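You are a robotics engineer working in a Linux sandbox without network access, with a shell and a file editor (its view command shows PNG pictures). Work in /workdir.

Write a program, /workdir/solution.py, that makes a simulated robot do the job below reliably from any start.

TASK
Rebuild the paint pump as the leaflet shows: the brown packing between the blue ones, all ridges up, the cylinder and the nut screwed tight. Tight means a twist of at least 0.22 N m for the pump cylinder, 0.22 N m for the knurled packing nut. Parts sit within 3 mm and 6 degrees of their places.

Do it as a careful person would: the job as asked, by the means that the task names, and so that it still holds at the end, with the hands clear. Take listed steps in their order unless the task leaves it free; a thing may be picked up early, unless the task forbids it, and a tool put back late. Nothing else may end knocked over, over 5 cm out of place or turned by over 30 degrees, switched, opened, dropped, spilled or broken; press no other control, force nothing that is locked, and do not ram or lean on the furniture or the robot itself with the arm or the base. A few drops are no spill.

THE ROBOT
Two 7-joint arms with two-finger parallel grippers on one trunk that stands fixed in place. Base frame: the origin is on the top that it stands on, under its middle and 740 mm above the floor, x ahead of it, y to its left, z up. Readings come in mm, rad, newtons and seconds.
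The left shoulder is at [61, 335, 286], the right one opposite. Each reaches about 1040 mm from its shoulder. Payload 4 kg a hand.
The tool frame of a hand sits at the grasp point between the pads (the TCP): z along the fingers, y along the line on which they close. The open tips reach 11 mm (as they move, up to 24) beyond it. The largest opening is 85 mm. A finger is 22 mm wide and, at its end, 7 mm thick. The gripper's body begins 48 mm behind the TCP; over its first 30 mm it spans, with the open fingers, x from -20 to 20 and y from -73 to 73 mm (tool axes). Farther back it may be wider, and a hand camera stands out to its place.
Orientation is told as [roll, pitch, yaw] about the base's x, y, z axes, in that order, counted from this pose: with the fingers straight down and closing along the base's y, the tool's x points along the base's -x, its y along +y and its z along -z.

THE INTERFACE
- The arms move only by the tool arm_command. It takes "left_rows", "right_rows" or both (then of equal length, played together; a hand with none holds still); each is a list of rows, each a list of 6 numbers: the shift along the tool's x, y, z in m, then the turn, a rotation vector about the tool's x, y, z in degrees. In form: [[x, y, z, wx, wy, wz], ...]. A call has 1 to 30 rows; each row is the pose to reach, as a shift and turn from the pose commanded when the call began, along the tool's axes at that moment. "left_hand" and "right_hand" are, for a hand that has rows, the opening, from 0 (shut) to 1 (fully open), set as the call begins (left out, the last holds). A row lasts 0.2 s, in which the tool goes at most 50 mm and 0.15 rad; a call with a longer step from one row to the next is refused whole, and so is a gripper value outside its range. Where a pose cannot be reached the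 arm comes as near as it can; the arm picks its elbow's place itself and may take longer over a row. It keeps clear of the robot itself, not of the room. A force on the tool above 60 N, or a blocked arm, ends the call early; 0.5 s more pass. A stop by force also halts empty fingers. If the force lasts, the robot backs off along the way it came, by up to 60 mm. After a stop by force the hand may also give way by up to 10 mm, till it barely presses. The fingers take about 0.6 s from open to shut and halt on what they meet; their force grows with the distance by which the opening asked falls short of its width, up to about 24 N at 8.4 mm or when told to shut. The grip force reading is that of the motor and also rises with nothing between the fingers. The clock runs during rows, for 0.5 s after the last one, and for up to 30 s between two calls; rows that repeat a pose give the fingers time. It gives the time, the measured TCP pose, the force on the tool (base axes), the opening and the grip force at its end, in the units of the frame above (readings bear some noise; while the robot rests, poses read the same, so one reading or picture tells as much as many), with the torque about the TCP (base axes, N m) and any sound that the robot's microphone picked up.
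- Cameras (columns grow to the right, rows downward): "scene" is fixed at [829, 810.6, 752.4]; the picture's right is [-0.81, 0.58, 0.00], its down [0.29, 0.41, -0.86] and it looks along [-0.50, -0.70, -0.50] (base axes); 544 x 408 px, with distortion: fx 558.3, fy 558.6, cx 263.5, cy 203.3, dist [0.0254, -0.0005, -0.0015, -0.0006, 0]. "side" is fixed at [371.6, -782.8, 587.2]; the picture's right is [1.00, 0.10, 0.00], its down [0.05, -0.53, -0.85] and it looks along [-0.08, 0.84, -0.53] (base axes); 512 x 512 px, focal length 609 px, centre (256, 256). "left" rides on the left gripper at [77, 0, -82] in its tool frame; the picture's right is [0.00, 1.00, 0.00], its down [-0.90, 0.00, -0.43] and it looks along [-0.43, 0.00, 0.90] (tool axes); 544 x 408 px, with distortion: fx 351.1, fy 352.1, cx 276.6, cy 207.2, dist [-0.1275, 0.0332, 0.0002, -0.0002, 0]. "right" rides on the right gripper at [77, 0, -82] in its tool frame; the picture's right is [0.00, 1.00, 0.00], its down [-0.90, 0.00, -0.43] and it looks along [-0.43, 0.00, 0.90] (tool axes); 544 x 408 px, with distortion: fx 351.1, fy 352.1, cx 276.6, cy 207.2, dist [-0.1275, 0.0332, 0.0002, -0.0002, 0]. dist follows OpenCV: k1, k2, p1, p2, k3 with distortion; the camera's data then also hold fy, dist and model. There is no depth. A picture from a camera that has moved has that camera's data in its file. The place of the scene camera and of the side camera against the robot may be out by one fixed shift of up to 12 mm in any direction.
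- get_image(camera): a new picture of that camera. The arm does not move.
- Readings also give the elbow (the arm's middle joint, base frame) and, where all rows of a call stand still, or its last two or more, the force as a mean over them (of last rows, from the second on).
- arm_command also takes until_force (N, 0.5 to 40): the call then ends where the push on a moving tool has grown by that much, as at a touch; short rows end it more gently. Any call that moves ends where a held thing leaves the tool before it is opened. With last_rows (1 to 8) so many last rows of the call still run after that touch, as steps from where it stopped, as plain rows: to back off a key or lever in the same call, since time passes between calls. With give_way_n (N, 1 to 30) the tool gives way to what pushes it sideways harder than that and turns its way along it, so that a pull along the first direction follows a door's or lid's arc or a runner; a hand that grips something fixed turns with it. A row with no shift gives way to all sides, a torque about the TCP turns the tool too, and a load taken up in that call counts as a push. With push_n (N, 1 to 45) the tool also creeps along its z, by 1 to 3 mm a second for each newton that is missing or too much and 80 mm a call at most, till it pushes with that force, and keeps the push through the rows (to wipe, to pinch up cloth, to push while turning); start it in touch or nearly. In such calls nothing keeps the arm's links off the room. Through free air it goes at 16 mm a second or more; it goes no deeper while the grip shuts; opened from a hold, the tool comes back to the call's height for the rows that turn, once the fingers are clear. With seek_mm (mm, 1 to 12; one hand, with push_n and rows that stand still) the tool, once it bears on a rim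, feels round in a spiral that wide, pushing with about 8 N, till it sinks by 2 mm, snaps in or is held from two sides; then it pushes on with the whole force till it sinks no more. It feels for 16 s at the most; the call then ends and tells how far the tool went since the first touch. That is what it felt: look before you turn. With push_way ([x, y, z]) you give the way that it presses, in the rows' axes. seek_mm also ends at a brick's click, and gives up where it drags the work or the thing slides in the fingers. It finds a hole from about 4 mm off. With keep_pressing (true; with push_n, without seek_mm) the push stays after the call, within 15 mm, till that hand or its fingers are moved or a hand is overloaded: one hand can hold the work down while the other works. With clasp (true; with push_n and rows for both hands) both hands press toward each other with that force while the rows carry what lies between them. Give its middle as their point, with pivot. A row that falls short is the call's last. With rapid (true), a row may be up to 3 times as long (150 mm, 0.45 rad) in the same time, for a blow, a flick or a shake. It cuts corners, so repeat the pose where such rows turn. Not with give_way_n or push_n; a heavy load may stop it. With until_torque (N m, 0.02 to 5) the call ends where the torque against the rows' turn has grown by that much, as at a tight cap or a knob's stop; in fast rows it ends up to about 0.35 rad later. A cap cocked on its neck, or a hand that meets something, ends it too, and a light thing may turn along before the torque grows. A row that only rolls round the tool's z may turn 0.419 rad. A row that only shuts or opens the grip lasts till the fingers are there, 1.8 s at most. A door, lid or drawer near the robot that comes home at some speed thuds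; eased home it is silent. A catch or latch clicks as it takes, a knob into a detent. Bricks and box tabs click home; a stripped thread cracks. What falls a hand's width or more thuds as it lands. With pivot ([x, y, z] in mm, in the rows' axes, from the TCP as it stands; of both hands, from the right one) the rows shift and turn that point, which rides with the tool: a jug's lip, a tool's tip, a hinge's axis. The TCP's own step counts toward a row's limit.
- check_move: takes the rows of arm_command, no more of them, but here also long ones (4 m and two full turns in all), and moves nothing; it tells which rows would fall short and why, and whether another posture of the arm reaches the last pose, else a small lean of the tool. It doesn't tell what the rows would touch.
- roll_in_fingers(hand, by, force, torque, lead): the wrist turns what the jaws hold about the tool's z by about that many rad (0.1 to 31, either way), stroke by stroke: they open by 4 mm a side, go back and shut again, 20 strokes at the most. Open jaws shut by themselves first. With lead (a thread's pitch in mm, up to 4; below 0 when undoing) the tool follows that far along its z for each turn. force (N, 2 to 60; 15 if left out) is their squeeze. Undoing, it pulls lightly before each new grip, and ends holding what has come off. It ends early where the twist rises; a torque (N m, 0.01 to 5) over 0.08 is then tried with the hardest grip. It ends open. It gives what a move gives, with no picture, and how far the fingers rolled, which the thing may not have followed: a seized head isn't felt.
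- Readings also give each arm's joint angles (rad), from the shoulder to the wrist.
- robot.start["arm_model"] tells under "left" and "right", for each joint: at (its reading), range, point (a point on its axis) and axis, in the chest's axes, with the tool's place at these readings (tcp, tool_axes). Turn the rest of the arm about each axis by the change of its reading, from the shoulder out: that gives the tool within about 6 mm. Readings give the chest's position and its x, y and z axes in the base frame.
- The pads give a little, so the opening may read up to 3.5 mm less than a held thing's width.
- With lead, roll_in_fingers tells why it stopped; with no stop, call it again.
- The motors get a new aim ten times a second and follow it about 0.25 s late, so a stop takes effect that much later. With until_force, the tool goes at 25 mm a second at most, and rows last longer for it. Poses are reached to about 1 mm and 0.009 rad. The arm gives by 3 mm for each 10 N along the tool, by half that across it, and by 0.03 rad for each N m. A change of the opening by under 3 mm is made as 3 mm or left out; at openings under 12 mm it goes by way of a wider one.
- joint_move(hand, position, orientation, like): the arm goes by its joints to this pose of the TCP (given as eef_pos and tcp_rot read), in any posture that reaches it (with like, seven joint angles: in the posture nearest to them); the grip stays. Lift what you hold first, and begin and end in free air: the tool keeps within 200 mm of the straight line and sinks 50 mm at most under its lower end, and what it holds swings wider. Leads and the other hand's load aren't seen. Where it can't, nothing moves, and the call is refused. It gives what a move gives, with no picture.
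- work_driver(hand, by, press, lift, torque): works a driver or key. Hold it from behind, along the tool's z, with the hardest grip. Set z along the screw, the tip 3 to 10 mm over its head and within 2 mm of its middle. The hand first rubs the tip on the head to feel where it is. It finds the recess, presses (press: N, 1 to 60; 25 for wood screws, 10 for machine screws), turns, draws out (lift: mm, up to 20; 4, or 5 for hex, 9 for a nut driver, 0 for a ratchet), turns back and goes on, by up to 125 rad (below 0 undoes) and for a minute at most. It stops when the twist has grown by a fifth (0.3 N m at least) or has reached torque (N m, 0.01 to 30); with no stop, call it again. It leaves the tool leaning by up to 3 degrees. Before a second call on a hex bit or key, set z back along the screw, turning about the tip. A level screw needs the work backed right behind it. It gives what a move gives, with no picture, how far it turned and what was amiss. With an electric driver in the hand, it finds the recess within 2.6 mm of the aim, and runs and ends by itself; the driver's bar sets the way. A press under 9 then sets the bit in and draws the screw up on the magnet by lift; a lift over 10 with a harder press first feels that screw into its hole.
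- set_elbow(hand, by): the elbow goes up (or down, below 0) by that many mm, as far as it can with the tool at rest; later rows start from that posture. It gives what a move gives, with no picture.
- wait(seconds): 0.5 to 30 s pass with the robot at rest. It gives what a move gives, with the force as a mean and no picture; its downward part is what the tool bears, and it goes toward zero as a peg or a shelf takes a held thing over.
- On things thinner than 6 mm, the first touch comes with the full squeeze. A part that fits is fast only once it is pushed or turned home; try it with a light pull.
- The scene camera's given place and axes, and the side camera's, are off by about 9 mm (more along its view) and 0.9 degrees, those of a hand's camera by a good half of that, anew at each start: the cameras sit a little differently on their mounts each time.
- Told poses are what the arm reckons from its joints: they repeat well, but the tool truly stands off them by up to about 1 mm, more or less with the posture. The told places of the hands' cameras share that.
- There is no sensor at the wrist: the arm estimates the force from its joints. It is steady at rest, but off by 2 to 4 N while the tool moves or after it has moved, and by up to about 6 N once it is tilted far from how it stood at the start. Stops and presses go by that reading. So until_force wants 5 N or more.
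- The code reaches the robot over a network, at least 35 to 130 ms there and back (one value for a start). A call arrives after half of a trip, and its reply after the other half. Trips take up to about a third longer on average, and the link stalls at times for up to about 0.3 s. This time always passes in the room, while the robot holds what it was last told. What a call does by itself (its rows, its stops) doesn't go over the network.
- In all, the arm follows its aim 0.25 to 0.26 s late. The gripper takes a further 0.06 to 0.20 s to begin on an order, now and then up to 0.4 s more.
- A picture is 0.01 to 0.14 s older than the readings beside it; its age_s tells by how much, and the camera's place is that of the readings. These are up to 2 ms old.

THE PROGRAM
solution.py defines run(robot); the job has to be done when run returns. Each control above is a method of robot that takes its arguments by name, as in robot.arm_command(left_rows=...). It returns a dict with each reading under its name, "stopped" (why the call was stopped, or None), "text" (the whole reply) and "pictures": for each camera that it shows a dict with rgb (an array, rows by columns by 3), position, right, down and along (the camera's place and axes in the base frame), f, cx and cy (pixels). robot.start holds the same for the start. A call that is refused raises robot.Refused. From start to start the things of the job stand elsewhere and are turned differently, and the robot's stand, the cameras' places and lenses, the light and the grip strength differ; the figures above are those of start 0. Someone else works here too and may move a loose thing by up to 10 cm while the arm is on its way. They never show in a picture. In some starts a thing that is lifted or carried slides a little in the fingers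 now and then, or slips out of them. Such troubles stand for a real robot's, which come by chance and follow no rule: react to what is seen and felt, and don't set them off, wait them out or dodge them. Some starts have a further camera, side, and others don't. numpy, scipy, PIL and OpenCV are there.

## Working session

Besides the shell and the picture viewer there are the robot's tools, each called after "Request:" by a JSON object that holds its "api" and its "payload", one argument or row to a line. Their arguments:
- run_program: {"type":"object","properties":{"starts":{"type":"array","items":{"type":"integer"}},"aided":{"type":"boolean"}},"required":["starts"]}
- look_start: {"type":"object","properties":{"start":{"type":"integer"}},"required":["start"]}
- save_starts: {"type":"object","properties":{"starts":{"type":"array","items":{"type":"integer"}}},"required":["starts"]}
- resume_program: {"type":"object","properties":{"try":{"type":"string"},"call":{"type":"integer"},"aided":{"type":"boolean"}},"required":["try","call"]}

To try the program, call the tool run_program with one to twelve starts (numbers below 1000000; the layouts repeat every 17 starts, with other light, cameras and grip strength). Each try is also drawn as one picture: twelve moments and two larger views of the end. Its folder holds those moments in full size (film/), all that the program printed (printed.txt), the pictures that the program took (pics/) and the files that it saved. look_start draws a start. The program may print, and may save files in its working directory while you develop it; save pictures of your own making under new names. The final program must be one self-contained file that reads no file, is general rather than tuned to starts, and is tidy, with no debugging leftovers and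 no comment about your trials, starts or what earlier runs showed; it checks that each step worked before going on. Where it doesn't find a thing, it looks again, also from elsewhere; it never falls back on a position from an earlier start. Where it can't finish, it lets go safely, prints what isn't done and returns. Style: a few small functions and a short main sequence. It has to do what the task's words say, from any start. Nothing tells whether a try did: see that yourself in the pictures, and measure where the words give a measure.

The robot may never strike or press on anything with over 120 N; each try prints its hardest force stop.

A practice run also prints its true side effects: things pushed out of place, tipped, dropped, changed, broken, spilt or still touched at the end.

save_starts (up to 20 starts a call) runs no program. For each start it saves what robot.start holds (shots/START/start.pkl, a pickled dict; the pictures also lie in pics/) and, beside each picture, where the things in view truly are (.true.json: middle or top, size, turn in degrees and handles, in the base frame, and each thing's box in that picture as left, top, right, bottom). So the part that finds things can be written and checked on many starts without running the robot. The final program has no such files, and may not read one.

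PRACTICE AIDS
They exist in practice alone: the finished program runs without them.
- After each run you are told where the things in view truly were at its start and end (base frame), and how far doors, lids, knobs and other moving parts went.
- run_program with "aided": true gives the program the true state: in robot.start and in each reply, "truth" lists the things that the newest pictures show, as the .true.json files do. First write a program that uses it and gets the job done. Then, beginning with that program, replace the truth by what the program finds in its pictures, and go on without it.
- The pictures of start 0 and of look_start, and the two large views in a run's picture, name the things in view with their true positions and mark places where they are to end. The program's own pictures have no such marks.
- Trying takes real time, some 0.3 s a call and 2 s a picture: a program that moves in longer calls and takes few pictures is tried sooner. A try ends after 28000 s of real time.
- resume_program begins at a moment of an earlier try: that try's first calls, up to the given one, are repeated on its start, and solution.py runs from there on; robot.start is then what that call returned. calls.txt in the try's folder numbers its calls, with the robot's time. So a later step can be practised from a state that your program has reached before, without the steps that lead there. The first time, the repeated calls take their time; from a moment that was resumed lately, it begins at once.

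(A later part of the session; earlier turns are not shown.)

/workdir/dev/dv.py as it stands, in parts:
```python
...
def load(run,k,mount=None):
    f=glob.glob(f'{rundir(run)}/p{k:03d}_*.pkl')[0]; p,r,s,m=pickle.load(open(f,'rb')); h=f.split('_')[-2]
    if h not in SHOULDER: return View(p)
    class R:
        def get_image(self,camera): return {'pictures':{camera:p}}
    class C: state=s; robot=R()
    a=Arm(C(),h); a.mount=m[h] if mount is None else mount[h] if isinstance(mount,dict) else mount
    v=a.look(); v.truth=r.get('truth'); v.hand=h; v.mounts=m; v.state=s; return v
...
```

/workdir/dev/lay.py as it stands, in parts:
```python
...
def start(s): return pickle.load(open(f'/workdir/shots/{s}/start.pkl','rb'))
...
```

```bash
cd /workdir && tail -8 runs/037_start58/log.txt | cut -c1-400; python3 - <<'E'
import pickle,glob
for d in sorted(glob.glob('/workdir/runs/03[27]_start*')):
    s=pickle.load(open(d+'/start.pkl','rb'))
    print(d[-7:],s['left_eef_pos'],[round(x,1) for x in s['left_joint angles']],s['right_eef_pos'],[round(x,1) for x in s['right_joint angles']],list(s['pictures']))
E
```

```text
  17    63   34.0 joint r [294.3, -314.7, 125.6] [-0.0, 0.0, 3.14] w 85.3 0.1 F [-0.8, 0.7, -0.3] q [0.1, 0.2, 0.0, 2.4, -0.0, 0.6, -0.1]
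  18 picture 9 right
   # cal [ 294.28 -314.63    1.48] 0.87 [-0.08 -0.4   1.88] [0.05 0.47 0.2 ] [ 293.64 -314.59    0.  ] 0.445
   # calibrated right [-0.05 -0.37  1.79] [0.05 0.46 0.2 ] [ 293.65 -314.57    0.  ] 0.44021235554649135
   # leaflet 0.3939694 [ 527.07 -243.07    0.  ] 52.021409131831525 44.0
   # parts [np.float64(0.81), np.float64(0.78), np.float64(0.76), np.float64(0.87)] {'lve seat': array([ 121., -222.,   19.]), 'lve ball': array([  75., -169.,   18.]), 'll guide': array([  30., -116.,    9.]), 'ack seal': array([ 156., -158.,   19.]), 'ston rod': array([ 99., -89.,   9.]), 'en gland': array([ 337., -600.,   19.]), ' packing': array([ 364., -508.,   19.]), 'ss gland': array([ 397.
  19   110   56.5 joint r [24.3, -803.8, 313.2] [-0.04, -0.04, 1.34] w 85.3 0.0 F [1.3, -0.1, -0.5] q [-1.7, 0.4, -0.1, 1.3, -0.0, 1.4, -0.1]
  20   113   57.7 joint r [-49.6, -797.4, 319.8] [-0.0, 0.0, 1.34] w 85.3 0.2 F [-0.2, 0.2, -2.9] q [-1.8, 0.4, -0.0, 1.3, 0.0, 1.4, -0.0]
start34 [444.8, 116.7, 292.9] [0.1, 0.4, -0.6, 1.5, 0.2, 1.3, 2.4] [413.2, -201.3, 342.3] [-0.5, 0.3, -1.1, 1.5, 0.3, 1.5, 2.5] ['scene', 'right', 'left', 'side']
start35 [416.1, 194.4, 322.9] [-0.5, 0.4, -1.2, 1.6, 0.4, 1.4, 2.4] [438.1, -139.4, 331.3] [0.0, 0.3, -0.7, 1.4, 0.2, 1.4, 2.5] ['scene', 'right', 'left', 'side']
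start36 [445.6, 113.3, 257.8] [0.1, 0.4, -0.6, 1.6, 0.2, 1.2, 2.4] [517.6, -283.8, 258.9] [-0.6, 0.7, -1.2, 1.5, 0.7, 1.4, 2.5] ['scene', 'right', 'left', 'side']
start37 [364.5, 257.7, 243.8] [-1.8, -0.7, -1.3, 2.0, -0.7, 1.4, -2.5] [413.9, -628.2, 301.9] [-0.6, 0.4, 0.2, 1.4, -0.1, 1.4, -2.4] ['scene', 'right', 'left', 'side']
start38 [363.7, 257.4, 244.1] [-1.9, -0.8, -1.3, 2.0, -0.7, 1.5, -2.4] [424.7, -462.3, 335.1] [0.5, 0.3, 1.1, 1.6, -0.3, 1.4, -2.5] ['scene', 'right', 'left', 'side']
start39 [363.8, 257.5, 244.2] [-1.8, -0.7, -1.3, 2.0, -0.7, 1.4, -2.4] [422.7, -537.6, 340.7] [-0.1, 0.3, 0.5, 1.5, -0.1, 1.4, -2.5] ['scene', 'right', 'left', 'side']
start40 [427.3, 427.4, 257.4] [0.6, 0.3, 1.1, 1.8, -0.3, 1.2, -2.5] [375.6, -8.1, 356.7] [0.8, 0.3, 0.0, 1.3, -0.0, 1.5, 2.4] ['scene', 'right', 'left', 'side']
start41 [363.7, 257.4, 292.3] [-1.7, -0.5, -1.4, 1.8, -0.5, 1.4, -2.7] [424.5, -621.2, 292.5] [-0.5, 0.4, 0.2, 1.4, -0.1, 1.3, -2.4] ['scene', 'right', 'left', 'side']
start42 [441.2, 128.7, 298.0] [0.1, 0.4, -0.6, 1.5, 0.2, 1.3, 2.5] [474.0, -266.0, 327.4] [-0.6, 0.5, -1.2, 1.5, 0.5, 1.5, 2.6] ['scene', 'right', 'left', 'side']
start43 [364.8, 257.5, 286.3] [-1.7, -0.5, -1.4, 1.9, -0.5, 1.4, -2.7] [402.4, -481.1, 286.4] [0.2, 0.2, 0.7, 1.7, -0.1, 1.2, -2.5] ['scene', 'right', 'left', 'side']
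start44 [459.0, -10.3, 366.6] [0.7, 0.5, 0.1, 1.0, -0.0, 1.7, 2.5] [474.5, -365.3, 268.1] [0.6, 0.4, 1.1, 1.7, -0.4, 1.3, -2.7] ['scene', 'right', 'left', 'side']
start45 [363.9, 257.8, 327.0] [-1.7, -0.4, -1.4, 1.8, -0.4, 1.5, -2.8] [372.2, -504.9, 327.1] [0.0, 0.1, 0.6, 1.7, -0.1, 1.4, -2.5] ['scene', 'right', 'left', 'side']
start46 [445.9, 111.2, 306.7] [0.0, 0.4, -0.7, 1.4, 0.3, 1.4, 2.4] [515.7, -392.2, 295.0] [0.5, 0.5, 1.1, 1.5, -0.4, 1.4, -2.6] ['scene', 'right', 'left', 'side']
start47 [424.1, 421.5, 300.6] [0.2, 0.2, 0.6, 1.7, -0.1, 1.3, -2.8] [375.8, -21.1, 299.0] [0.7, 0.3, -0.1, 1.5, 0.0, 1.3, 2.4] ['scene', 'right', 'left', 'side']
start48 [410.2, 207.8, 313.1] [-0.1, 0.2, -0.5, 1.7, 0.1, 1.3, 2.7] [502.5, -207.2, 272.1] [-0.3, 0.6, -1.0, 1.5, 0.5, 1.4, 2.5] ['scene', 'right', 'left', 'side']
start49 [539.4, 70.8, 298.7] [0.3, 0.6, -0.5, 1.1, 0.3, 1.5, 2.5] [498.0, -510.7, 260.6] [0.0, 0.5, 0.7, 1.5, -0.3, 1.3, -2.5] ['scene', 'right', 'left', 'side']
start50 [458.9, 12.9, 367.5] [0.7, 0.5, -0.0, 1.0, 0.0, 1.6, 2.5] [424.7, -419.1, 309.6] [0.5, 0.2, 0.9, 1.7, -0.2, 1.3, -2.7] ['scene', 'right', 'left', 'side']
start52 [413.0, 202.1, 350.7] [-0.1, 0.2, -0.5, 1.5, 0.1, 1.4, 2.7] [498.3, -217.8, 301.2] [-0.4, 0.6, -1.1, 1.4, 0.5, 1.5, 2.4] ['scene', 'right', 'left', 'side']
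start54 [363.3, 257.8, 262.2] [-2.0, -1.0, -1.0, 1.9, -0.8, 1.8, -2.1] [523.2, -544.3, 262.5] [-0.0, 0.6, 0.7, 1.3, -0.4, 1.4, -2.4] ['scene', 'right', 'left', 'side']
start58 [364.0, 258.1, 244.5] [2.1, -0.4, 1.6, 2.0, 0.4, 1.2, 2.4] [416.3, -626.7, 311.6] [-0.4, 0.4, 0.4, 1.4, -0.2, 1.4, -2.3] ['scene', 'right', 'left', 'side']
```

View /workdir/runs/037_start42/film.png

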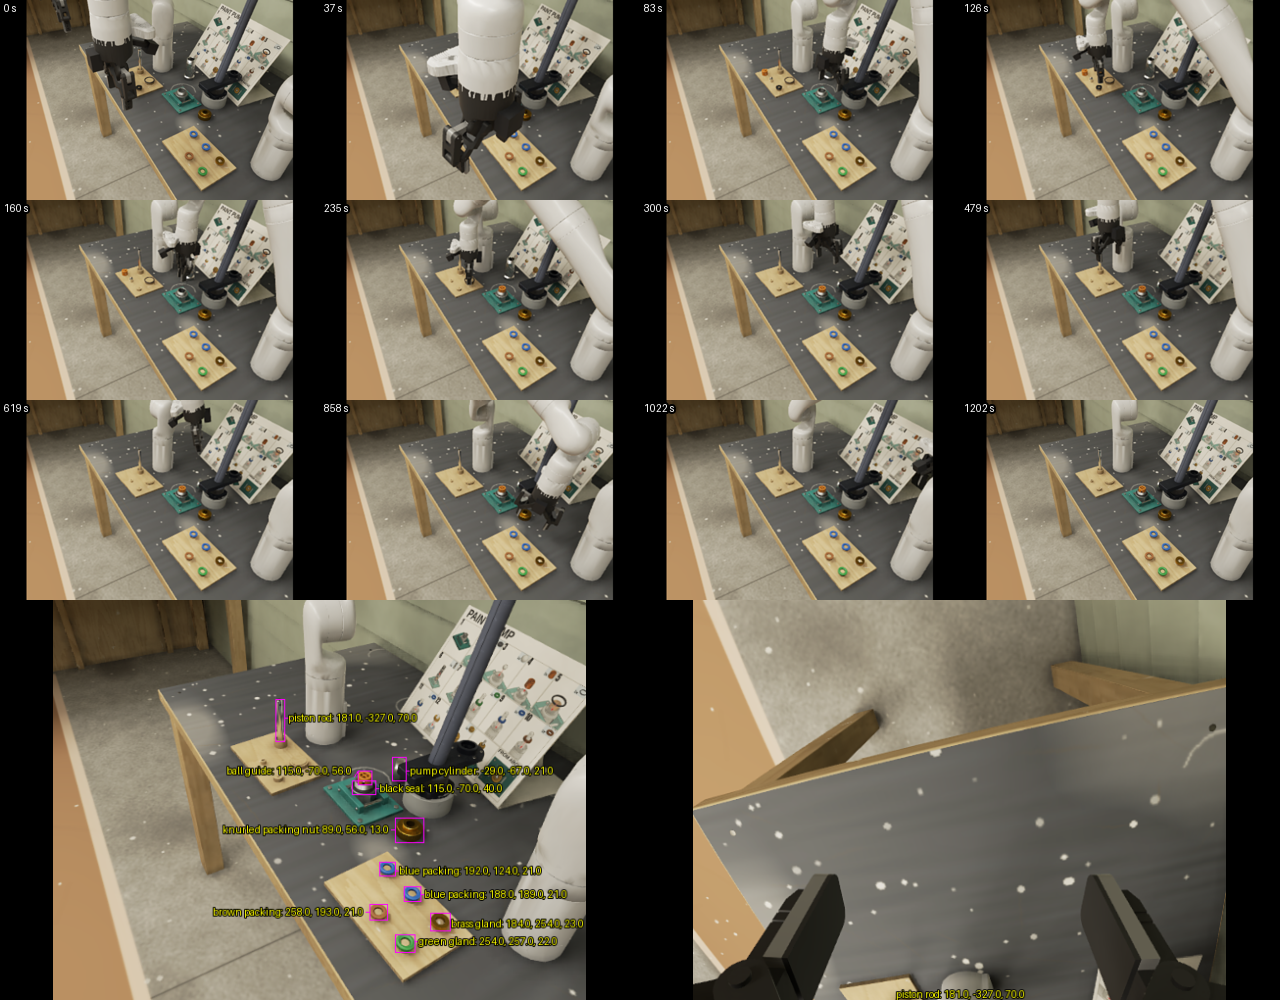

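```bash
cd /workdir && grep -E 'held thing left|# fit' runs/037_start42/log.txt | sed -E 's/ q \[[^]]*\]//' | cut -c1-150; cat dev/lay.py; ls shots
```

```text
   # fit valve seat after call 35
  43   229  110.7 arm_c l [244.3, -208.3, 69.0] [0.0, -0.0, 0.78] w 0.0 13.7 F [1.4, 0.2, 0.0] stopped in row 5 (left hand): the held thing left the t
   # fit valve ball after call 71
   # fit ball guide after call 88
   # fit black seal after call 108
   # fit pump cylinder after call 127
 137   542  274.9 arm_c l [-8.1, -188.9, 232.0] [-0.0, -0.0, 1.05] w 0.0 3.0 F [3.5, -0.9, 2.5] heard: thud stopped in row 4 (left hand): the held thi
import json,glob,pickle,numpy as np
def truth(s):
    d={}
    for f in sorted(glob.glob(f'/workdir/shots/{s}/pics/*.true.json')):
        for t in json.load(open(f))['things']:
            n=t['name']
            if n=='blue packing':
                n='blue1' if 'blue1' not in d or d['blue1']['centre']==t['centre'] else 'blue2'
            d[n]=t
    return d
def start(s): return pickle.load(open(f'/workdir/shots/{s}/start.pkl','rb'))
if __name__=='__main__':
    for s in range(17):
        d=truth(s); st=start(s)
        f=lambda n:'%s(%d,%d,%d°)'%(n.split()[-1][:4] if n!='packing board' else 'pb',*d[n]['centre'][:2],d[n]['yaw']) if n in d else n[:4]+'?'
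        print(s,*[f(n) for n in('valve parts board','packing board','pump cylinder','knurled packing nut','leaflet')],'L',np.round(st['left_eef_pos']).astype(int),'R',np.round(st['right_eef_pos']).astype(int),'cam',np.round(st['pictures']['scene']['position']).astype(int))
0
1
10
11
12
13
14
15
16
2
3
4
5
6
7
8
9
```

Request:
{"api": "save_starts", "payload": {
  "starts": [1003,1004,1006,1007,1008,1010,1012,1014,1023,1024,1025,1027,1029,1031,1040,1041,1042,1044,1046,1048]
}}

```text
shots/1003: start.pkl, pics/000_scene.true.json, pics/000_right.true.json, pics/000_left.true.json, pics/000_side.true.json
shots/1004: start.pkl, pics/000_scene.true.json, pics/000_right.true.json, pics/000_left.true.json, pics/000_side.true.json
shots/1006: start.pkl, pics/000_scene.true.json, pics/000_right.true.json, pics/000_left.true.json, pics/000_side.true.json
shots/1007: start.pkl, pics/000_scene.true.json, pics/000_right.true.json, pics/000_left.true.json, pics/000_side.true.json
shots/1008: start.pkl, pics/000_scene.true.json, pics/000_right.true.json, pics/000_left.true.json, pics/000_side.true.json
shots/1010: start.pkl, pics/000_scene.true.json, pics/000_right.true.json, pics/000_left.true.json, pics/000_side.true.json
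shots/1012: start.pkl, pics/000_scene.true.json, pics/000_right.true.json, pics/000_left.true.json, pics/000_side.true.json
shots/1014: start.pkl, pics/000_scene.true.json, pics/000_right.true.json, pics/000_left.true.json, pics/000_side.true.json
shots/1023: start.pkl, pics/000_scene.true.json, pics/000_right.true.json, pics/000_left.true.json, pics/000_side.true.json
shots/1024: start.pkl, pics/000_scene.true.json, pics/000_right.true.json, pics/000_left.true.json, pics/000_side.true.json
shots/1025: start.pkl, pics/000_scene.true.json, pics/000_right.true.json, pics/000_left.true.json, pics/000_side.true.json
shots/1027: start.pkl, pics/000_scene.true.json, pics/000_right.true.json, pics/000_left.true.json, pics/000_side.true.json
shots/1029: start.pkl, pics/000_scene.true.json, pics/000_right.true.json, pics/000_left.true.json, pics/000_side.true.json
shots/1031: start.pkl, pics/000_scene.true.json, pics/000_right.true.json, pics/000_left.true.json, pics/000_side.true.json
shots/1040: start.pkl, pics/000_scene.true.json, pics/000_right.true.json, pics/000_left.true.json, pics/000_side.true.json
shots/1041: start.pkl, pics/000_scene.true.json, pics/000_right.true.json, pics/000_left.true.json, pics/000_side.true.json
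shots/1042: start.pkl, pics/000_scene.true.json, pics/000_right.true.json, pics/000_left.true.json, pics/000_side.true.json
shots/1044: start.pkl, pics/000_scene.true.json, pics/000_right.true.json, pics/000_left.true.json, pics/000_side.true.json
shots/1046: start.pkl, pics/000_scene.true.json, pics/000_right.true.json, pics/000_left.true.json, pics/000_side.true.json
shots/1048: start.pkl, pics/000_scene.true.json, pics/000_right.true.json, pics/000_left.true.json, pics/000_side.true.json
```

Request:
{"api": "save_starts", "payload": {
  "starts": [1057,1058,1059,1061,1063,1065,1074,1075,1076,1078,1080,1082,1005,1009,1011,1013,1015,1016,1017,1018]
}}

```text
shots/1057: start.pkl, pics/000_scene.true.json, pics/000_right.true.json, pics/000_left.true.json, pics/000_side.true.json
shots/1058: start.pkl, pics/000_scene.true.json, pics/000_right.true.json, pics/000_left.true.json, pics/000_side.true.json
shots/1059: start.pkl, pics/000_scene.true.json, pics/000_right.true.json, pics/000_left.true.json, pics/000_side.true.json
shots/1061: start.pkl, pics/000_scene.true.json, pics/000_right.true.json, pics/000_left.true.json, pics/000_side.true.json
shots/1063: start.pkl, pics/000_scene.true.json, pics/000_right.true.json, pics/000_left.true.json, pics/000_side.true.json
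shots/1065: start.pkl, pics/000_scene.true.json, pics/000_right.true.json, pics/000_left.true.json, pics/000_side.true.json
shots/1074: start.pkl, pics/000_scene.true.json, pics/000_right.true.json, pics/000_left.true.json, pics/000_side.true.json
shots/1075: start.pkl, pics/000_scene.true.json, pics/000_right.true.json, pics/000_left.true.json, pics/000_side.true.json
shots/1076: start.pkl, pics/000_scene.true.json, pics/000_right.true.json, pics/000_left.true.json, pics/000_side.true.json
shots/1078: start.pkl, pics/000_scene.true.json, pics/000_right.true.json, pics/000_left.true.json, pics/000_side.true.json
shots/1080: start.pkl, pics/000_scene.true.json, pics/000_right.true.json, pics/000_left.true.json, pics/000_side.true.json
shots/1082: start.pkl, pics/000_scene.true.json, pics/000_right.true.json, pics/000_left.true.json, pics/000_side.true.json
shots/1005: start.pkl, pics/000_scene.true.json, pics/000_right.true.json, pics/000_left.true.json, pics/000_side.true.json
shots/1009: start.pkl, pics/000_scene.true.json, pics/000_right.true.json, pics/000_left.true.json, pics/000_side.true.json
shots/1011: start.pkl, pics/000_scene.true.json, pics/000_right.true.json, pics/000_left.true.json, pics/000_side.true.json
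shots/1013: start.pkl, pics/000_scene.true.json, pics/000_right.true.json, pics/000_left.true.json, pics/000_side.true.json
shots/1015: start.pkl, pics/000_scene.true.json, pics/000_right.true.json, pics/000_left.true.json, pics/000_side.true.json
shots/1016: start.pkl, pics/000_scene.true.json, pics/000_right.true.json, pics/000_left.true.json, pics/000_side.true.json
shots/1017: start.pkl, pics/000_scene.true.json, pics/000_right.true.json, pics/000_left.true.json, pics/000_side.true.json
shots/1018: start.pkl, pics/000_scene.true.json, pics/000_right.true.json, pics/000_left.true.json, pics/000_side.true.json
```

```bash
cd /workdir && python3 - <<'E'
import pickle,glob
R=[]
for d in sorted(glob.glob('/workdir/shots/*')):
    s=pickle.load(open(d+'/start.pkl','rb')); n=int(d.split('/')[-1])
    R.append((n%17 in (3,4,5,7,9,11),n%17,n,[round(x) for x in s['left_eef_pos']],[round(x,1) for x in s['left_joint angles']],[round(x) for x in s['right_eef_pos']],[round(x,1) for x in s['right_joint angles']],len(s['pictures'])))
for r in sorted(R):
    if r[0] or r[2]>100: print(*r[1:])
E
```

```text
0 1003 [443, 121, 280] [0.1, 0.4, -0.6, 1.5, 0.2, 1.3, 2.4] [454, -299, 328] [-0.8, 0.6, -1.5, 1.5, 0.6, 1.6, 2.5] 4
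1 1004 [425, 175, 302] [-0.2, 0.3, -0.7, 1.6, 0.2, 1.3, 2.5] [446, -114, 278] [0.1, 0.4, -0.6, 1.5, 0.2, 1.3, 2.4] 4
2 1005 [423, 181, 329] [0.0, 0.2, -0.4, 1.6, 0.1, 1.4, 2.7] [416, -194, 358] [-0.4, 0.3, -1.1, 1.5, 0.3, 1.5, 2.5] 4
6 1009 [473, 410, 327] [0.2, 0.3, 0.6, 1.5, -0.1, 1.4, -2.8] [377, -12, 318] [0.8, 0.3, -0.0, 1.4, 0.0, 1.4, 2.3] 4
8 1011 [440, 133, 278] [0.1, 0.4, -0.6, 1.6, 0.2, 1.3, 2.5] [446, -310, 281] [-0.8, 0.7, -1.6, 1.7, 0.7, 1.5, 2.3] 4
10 1013 [459, 1, 367] [0.7, 0.5, -0.0, 1.0, 0.0, 1.6, 2.5] [454, -408, 366] [0.6, 0.3, 1.1, 1.5, -0.3, 1.5, -2.6] 4
12 1015 [445, 116, 304] [0.0, 0.4, -0.7, 1.5, 0.3, 1.4, 2.4] [374, -268, 356] [2.1, -0.5, 1.3, 1.7, 0.5, 1.6, 2.3] 4
13 1016 [462, 514, 316] [0.0, 0.4, 0.7, 1.5, -0.2, 1.4, -2.5] [376, 26, 328] [0.9, 0.4, 0.1, 1.3, -0.0, 1.5, 2.3] 4
14 1017 [424, 176, 308] [-0.2, 0.3, -0.8, 1.6, 0.2, 1.3, 2.5] [437, -144, 335] [-0.0, 0.3, -0.7, 1.4, 0.2, 1.4, 2.5] 4
15 1018 [541, 57, 285] [0.3, 0.6, -0.4, 1.1, 0.2, 1.5, 2.5] [346, -303, 356] [1.9, -0.6, 1.1, 1.8, 0.5, 1.6, 2.3] 4
3 3 [364, 258, 244] [-1.8, -0.5, -1.5, 2.0, -0.5, 1.2, -2.7] [381, -577, 364] [-0.4, 0.2, 0.3, 1.4, -0.1, 1.5, -2.4] 4
3 1006 [364, 258, 244] [2.1, -0.4, 1.6, 2.0, 0.4, 1.2, 2.4] [380, -498, 311] [0.0, 0.1, 0.6, 1.7, -0.1, 1.3, -2.5] 4
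3 1023 [364, 258, 244] [-1.8, -0.4, -1.7, 2.0, 2.7, -1.2, 0.3] [396, -606, 365] [-0.4, 0.3, 0.4, 1.3, -0.1, 1.5, -2.3] 4
3 1040 [364, 257, 263] [-1.8, -0.5, -1.4, 1.9, -0.5, 1.3, -2.6] [414, -628, 264] [-0.6, 0.4, 0.2, 1.5, -0.1, 1.3, -2.4] 4
3 1057 [364, 258, 244] [-1.8, -0.5, -1.5, 2.0, -0.5, 1.3, -2.6] [441, -529, 311] [-0.0, 0.3, 0.6, 1.5, -0.2, 1.4, -2.5] 4
3 1074 [364, 258, 244] [-1.8, -0.6, -1.4, 2.0, -0.6, 1.4, -2.5] [366, -546, 345] [-0.3, 0.2, 0.4, 1.6, -0.1, 1.4, -2.5] 4
4 4 [363, 258, 267] [-1.8, -0.7, -1.3, 1.9, -0.6, 1.5, -2.5] [449, -503, 267] [0.1, 0.4, 0.7, 1.6, -0.2, 1.2, -2.5] 4
4 1007 [364, 257, 294] [-1.7, -0.5, -1.4, 1.8, -0.5, 1.4, -2.7] [412, -629, 293] [-0.6, 0.4, 0.2, 1.4, -0.1, 1.3, -2.4] 4
4 1024 [364, 258, 265] [-1.8, -0.6, -1.3, 1.9, -0.6, 1.4, -2.5] [450, -603, 266] [-0.4, 0.4, 0.4, 1.4, -0.2, 1.3, -2.4] 4
4 1041 [364, 258, 261] [-2.0, -1.0, -1.0, 1.9, -0.8, 1.8, -2.1] [439, -565, 262] [-0.2, 0.4, 0.5, 1.6, -0.2, 1.2, -2.4] 4
4 1058 [364, 258, 244] [-1.8, -0.7, -1.3, 2.0, -0.7, 1.4, -2.4] [471, -485, 322] [0.2, 0.4, 0.9, 1.5, -0.3, 1.4, -2.5] 4
4 1075 [364, 257, 264] [-1.8, -0.6, -1.3, 1.9, -0.6, 1.4, -2.5] [471, -557, 264] [-0.1, 0.4, 0.6, 1.5, -0.2, 1.3, -2.4] 4
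5 5 [364, 258, 245] [-1.8, -0.4, -1.7, 2.0, 2.7, -1.2, 0.3] [442, -565, 342] [-0.1, 0.4, 0.7, 1.4, -0.2, 1.5, -2.4] 4
5 1008 [364, 258, 284] [-1.8, -0.5, -1.4, 1.9, -0.5, 1.4, -2.6] [470, -538, 284] [-0.0, 0.4, 0.7, 1.5, -0.3, 1.3, -2.4] 4
5 1025 [364, 258, 244] [-1.8, -0.6, -1.4, 2.0, -0.6, 1.3, -2.6] [374, -565, 364] [-0.3, 0.2, 0.4, 1.5, -0.1, 1.5, -2.4] 4
5 1042 [364, 257, 286] [-1.8, -0.6, -1.3, 1.9, -0.6, 1.5, -2.6] [452, -625, 286] [-0.3, 0.5, 0.6, 1.4, -0.3, 1.4, -2.3] 4
5 1059 [364, 258, 244] [-1.8, -0.6, -1.4, 2.0, -0.6, 1.3, -2.6] [393, -461, 333] [0.4, 0.1, 0.9, 1.7, -0.1, 1.4, -2.6] 4
5 1076 [364, 258, 284] [-1.7, -0.5, -1.4, 1.9, -0.5, 1.4, -2.7] [397, -568, 284] [-0.3, 0.3, 0.4, 1.6, -0.1, 1.3, -2.4] 4
7 7 [364, 257, 244] [-1.8, -0.6, -1.4, 2.0, -0.6, 1.3, -2.6] [459, -494, 322] [0.2, 0.4, 0.9, 1.5, -0.3, 1.4, -2.5] 4
7 1010 [364, 258, 271] [-1.7, -0.4, -1.6, 1.9, -0.4, 1.3, -2.8] [478, -582, 271] [-0.2, 0.5, 0.5, 1.4, -0.2, 1.3, -2.4] 4
7 1027 [364, 258, 316] [-1.7, -0.6, -1.3, 1.8, -0.5, 1.5, -2.6] [387, -558, 317] [-0.3, 0.2, 0.4, 1.6, -0.1, 1.4, -2.4] 4
7 1044 [364, 258, 245] [-1.8, -0.6, -1.4, 2.0, -0.6, 1.3, -2.5] [430, -545, 358] [0.0, 0.3, 0.8, 1.4, -0.2, 1.5, -2.4] 4
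7 1061 [364, 258, 323] [-1.8, -0.6, -1.2, 1.8, -0.6, 1.6, -2.6] [436, -529, 322] [-0.1, 0.3, 0.6, 1.5, -0.2, 1.4, -2.5] 4
7 1078 [364, 258, 282] [2.0, -0.3, 1.5, 1.9, 0.3, 1.2, 2.6] [481, -560, 282] [-0.1, 0.5, 0.6, 1.4, -0.2, 1.4, -2.4] 4
9 9 [364, 258, 292] [-1.9, -0.9, -1.0, 1.9, -0.8, 1.8, -2.2] [434, -453, 292] [0.5, 0.3, 1.1, 1.7, -0.3, 1.3, -2.5] 4
9 1012 [364, 257, 289] [-1.7, -0.5, -1.4, 1.9, -0.5, 1.4, -2.7] [468, -560, 289] [-0.2, 0.4, 0.6, 1.4, -0.2, 1.4, -2.4] 4
9 1029 [363, 258, 300] [-1.7, -0.5, -1.4, 1.8, -0.5, 1.4, -2.7] [418, -625, 301] [-0.6, 0.4, 0.2, 1.4, -0.1, 1.4, -2.4] 4
9 1046 [364, 258, 244] [-1.8, -0.3, -1.7, 2.0, 2.8, -1.2, 0.3] [402, -424, 354] [0.7, 0.2, 1.2, 1.6, -0.1, 1.5, -2.7] 4
9 1063 [364, 258, 330] [-1.7, -0.4, -1.4, 1.7, -0.4, 1.5, -2.8] [445, -509, 330] [0.1, 0.3, 0.8, 1.5, -0.2, 1.4, -2.5] 4
9 1080 [364, 258, 262] [-1.8, -0.5, -1.4, 1.9, -0.5, 1.3, -2.6] [510, -540, 262] [-0.0, 0.5, 0.7, 1.4, -0.3, 1.3, -2.4] 4
11 11 [364, 258, 244] [-1.8, -0.5, -1.5, 2.0, -0.5, 1.2, -2.7] [340, -490, 360] [-0.4, 0.0, 0.1, 1.7, -0.0, 1.5, -2.6] 4
11 1014 [364, 258, 244] [-1.8, -0.7, -1.3, 2.0, -0.7, 1.4, -2.5] [424, -581, 302] [-0.3, 0.3, 0.4, 1.5, -0.1, 1.3, -2.4] 4
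11 1031 [364, 257, 280] [-1.8, -0.6, -1.4, 1.9, -0.6, 1.4, -2.6] [464, -592, 281] [-0.3, 0.5, 0.5, 1.4, -0.2, 1.3, -2.4] 4
11 1048 [364, 258, 266] [-1.8, -0.7, -1.3, 1.9, -0.6, 1.5, -2.5] [487, -553, 267] [-0.1, 0.5, 0.6, 1.4, -0.3, 1.3, -2.4] 4
11 1065 [363, 257, 311] [-1.9, -0.9, -1.0, 1.8, -0.7, 1.8, -2.3] [421, -602, 312] [-0.4, 0.4, 0.3, 1.4, -0.1, 1.4, -2.4] 4
11 1082 [364, 258, 304] [-1.7, -0.5, -1.4, 1.8, -0.5, 1.4, -2.7] [412, -570, 303] [-0.3, 0.3, 0.5, 1.5, -0.1, 1.3, -2.4] 4
```

```bash
cd /workdir && python3 - <<'E'
import cv2,numpy as np
ims=[cv2.resize(cv2.imread(f'shots/{s}/pics/000_{c}.png'),(544,408)) for s in (1006,1078) for c in ('scene','side')]
cv2.imwrite('pics/t1.png',np.vstack([np.hstack(ims[:2]),np.hstack(ims[2:])]))
E
```

```text
(no output)
```

View /workdir/pics/t1.png

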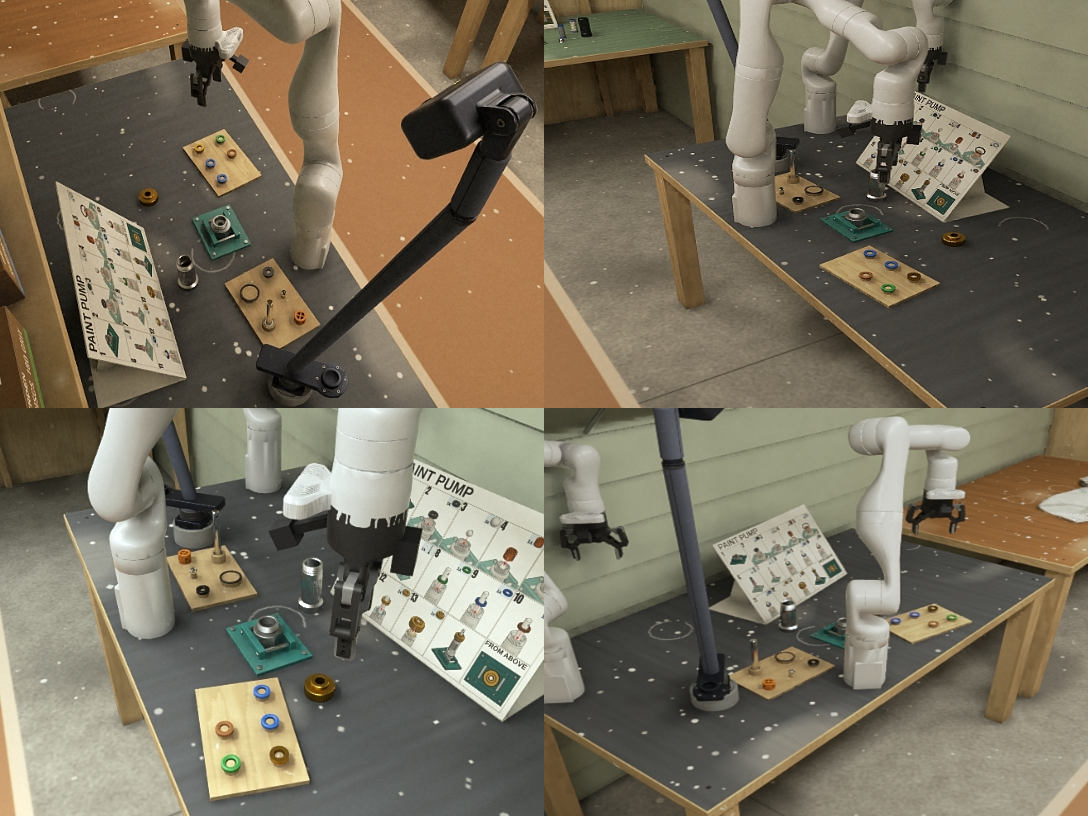

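```bash
cd /workdir && for f in runs/029_*/log.txt runs/03[27]_*/log.txt; do echo "$f cal $(grep -c '# cal ' $f) leaf $(grep -h '# leaflet' $f | awk '{printf "%.2f ",$3}') parts $(grep -h '# parts' $f | sed -E 's/np.float64//g; s/ \{.*//; s/ *# parts//; s/[() ]//g' | tr '\n' ' ') t $(grep -B3 '# fit valve seat' $f | grep -E 'joint' | tail -1 | awk '{print $3}')"; done | sed 's/runs\///; s/\/log.txt//'
```

```text
029_start14 cal 10 leaf 0.28 0.28  parts [0.64,0.71,0.8,0.82]  t 
029_start15 cal 10 leaf 0.37 0.37  parts [0.37,0.75,0.63,0.85] [0.37,0.77,0.63,0.85] [0.8,0.77,0.63,0.85]  t 
029_start16 cal 12 leaf 0.31 0.34  parts [0.83,0.84,0.74,0.82]  t 
029_start19 cal 12 leaf 0.32 0.34  parts [0.72,0.73,0.8,0.83]  t 
029_start20 cal 11 leaf 0.37 0.40  parts [0.82,0.8,0.79,0.81]  t 
029_start28 cal 11 leaf 0.30 0.37  parts [0.81,0.75,0.77,0.81]  t 
029_start6 cal 10 leaf 0.24 0.29  parts [0.74,0.73,0.79,0.8]  t 
029_start8 cal 10 leaf 0.32 0.34  parts [0.36,0.63,0.56,0.85] [0.36,0.73,0.56,0.86] [0.73,0.73,0.79,0.86]  t 
032_start34 cal 12 leaf 0.28 0.35  parts [0.79,0.47,0.74,0.84]  t 
032_start35 cal 10 leaf 0.33 0.29  parts [0.73,0.73,0.83,0.83]  t 
032_start36 cal 12 leaf 0.24 0.36  parts [0.78,0.66,0.78,0.87]  t 
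032_start37 cal 11 leaf 0.34 0.40  parts [0.83,0.77,0.78,0.77]  t 
032_start38 cal 11 leaf 0.36 0.40  parts [0.69,0.82,0.77,0.85]  t 
032_start39 cal 11 leaf 0.28 0.33  parts [0.81,0.8,0.77,0.77]  t 
032_start40 cal 10 leaf 0.40 0.26  parts [0.49,0.73,0.8,0.82]  t 
032_start41 cal 11 leaf 0.35 0.39  parts [0.83,0.77,0.77,0.88]  t 
037_start42 cal 12 leaf 0.30 0.33  parts [0.82,0.6,0.76,0.82]  t 
037_start43 cal 11 leaf 0.29 0.39  parts [0.86,0.64,0.77,0.81]  t 
037_start44 cal 12 leaf 0.22 0.32  parts [0.72,0.74,0.73,0.84]  t 
037_start45 cal 11 leaf 0.28 0.36  parts [0.83,0.82,0.78,0.83]  t 
037_start46 cal 10 leaf 0.30 0.26  parts [0.66,0.77,0.77,0.86]  t 
037_start47 cal 11 leaf 0.22 0.32  parts [0.58,0.78,0.77,0.84]  t 
037_start48 cal 10 leaf 0.37 0.31  parts [0.67,0.75,0.79,0.83]  t 
037_start49 cal 12 leaf 0.20 0.32  parts [0.6,0.68,0.77,0.84]  t 
037_start50 cal 4 leaf 0.33 0.36  parts [0.36,0.73,0.38,0.86] [0.36,0.75,0.38,0.86] [0.73,0.75,0.32,0.86] [0.73,0.79,0.32,0.88] [0.87,0.79,0.32,0.88] [0.87,0.83,0.32,0.88] [0.87,0.83,0.55,0.88]  t 
037_start52 cal 10 leaf 0.30 0.28  parts [0.76,0.64,0.82,0.83]  t 
037_start54 cal 10 leaf 0.39 0.40  parts [0.81,0.78,0.78,0.81]  t 
037_start58 cal 6 leaf 0.38 0.39  parts [0.81,0.78,0.76,0.87]  t 
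```

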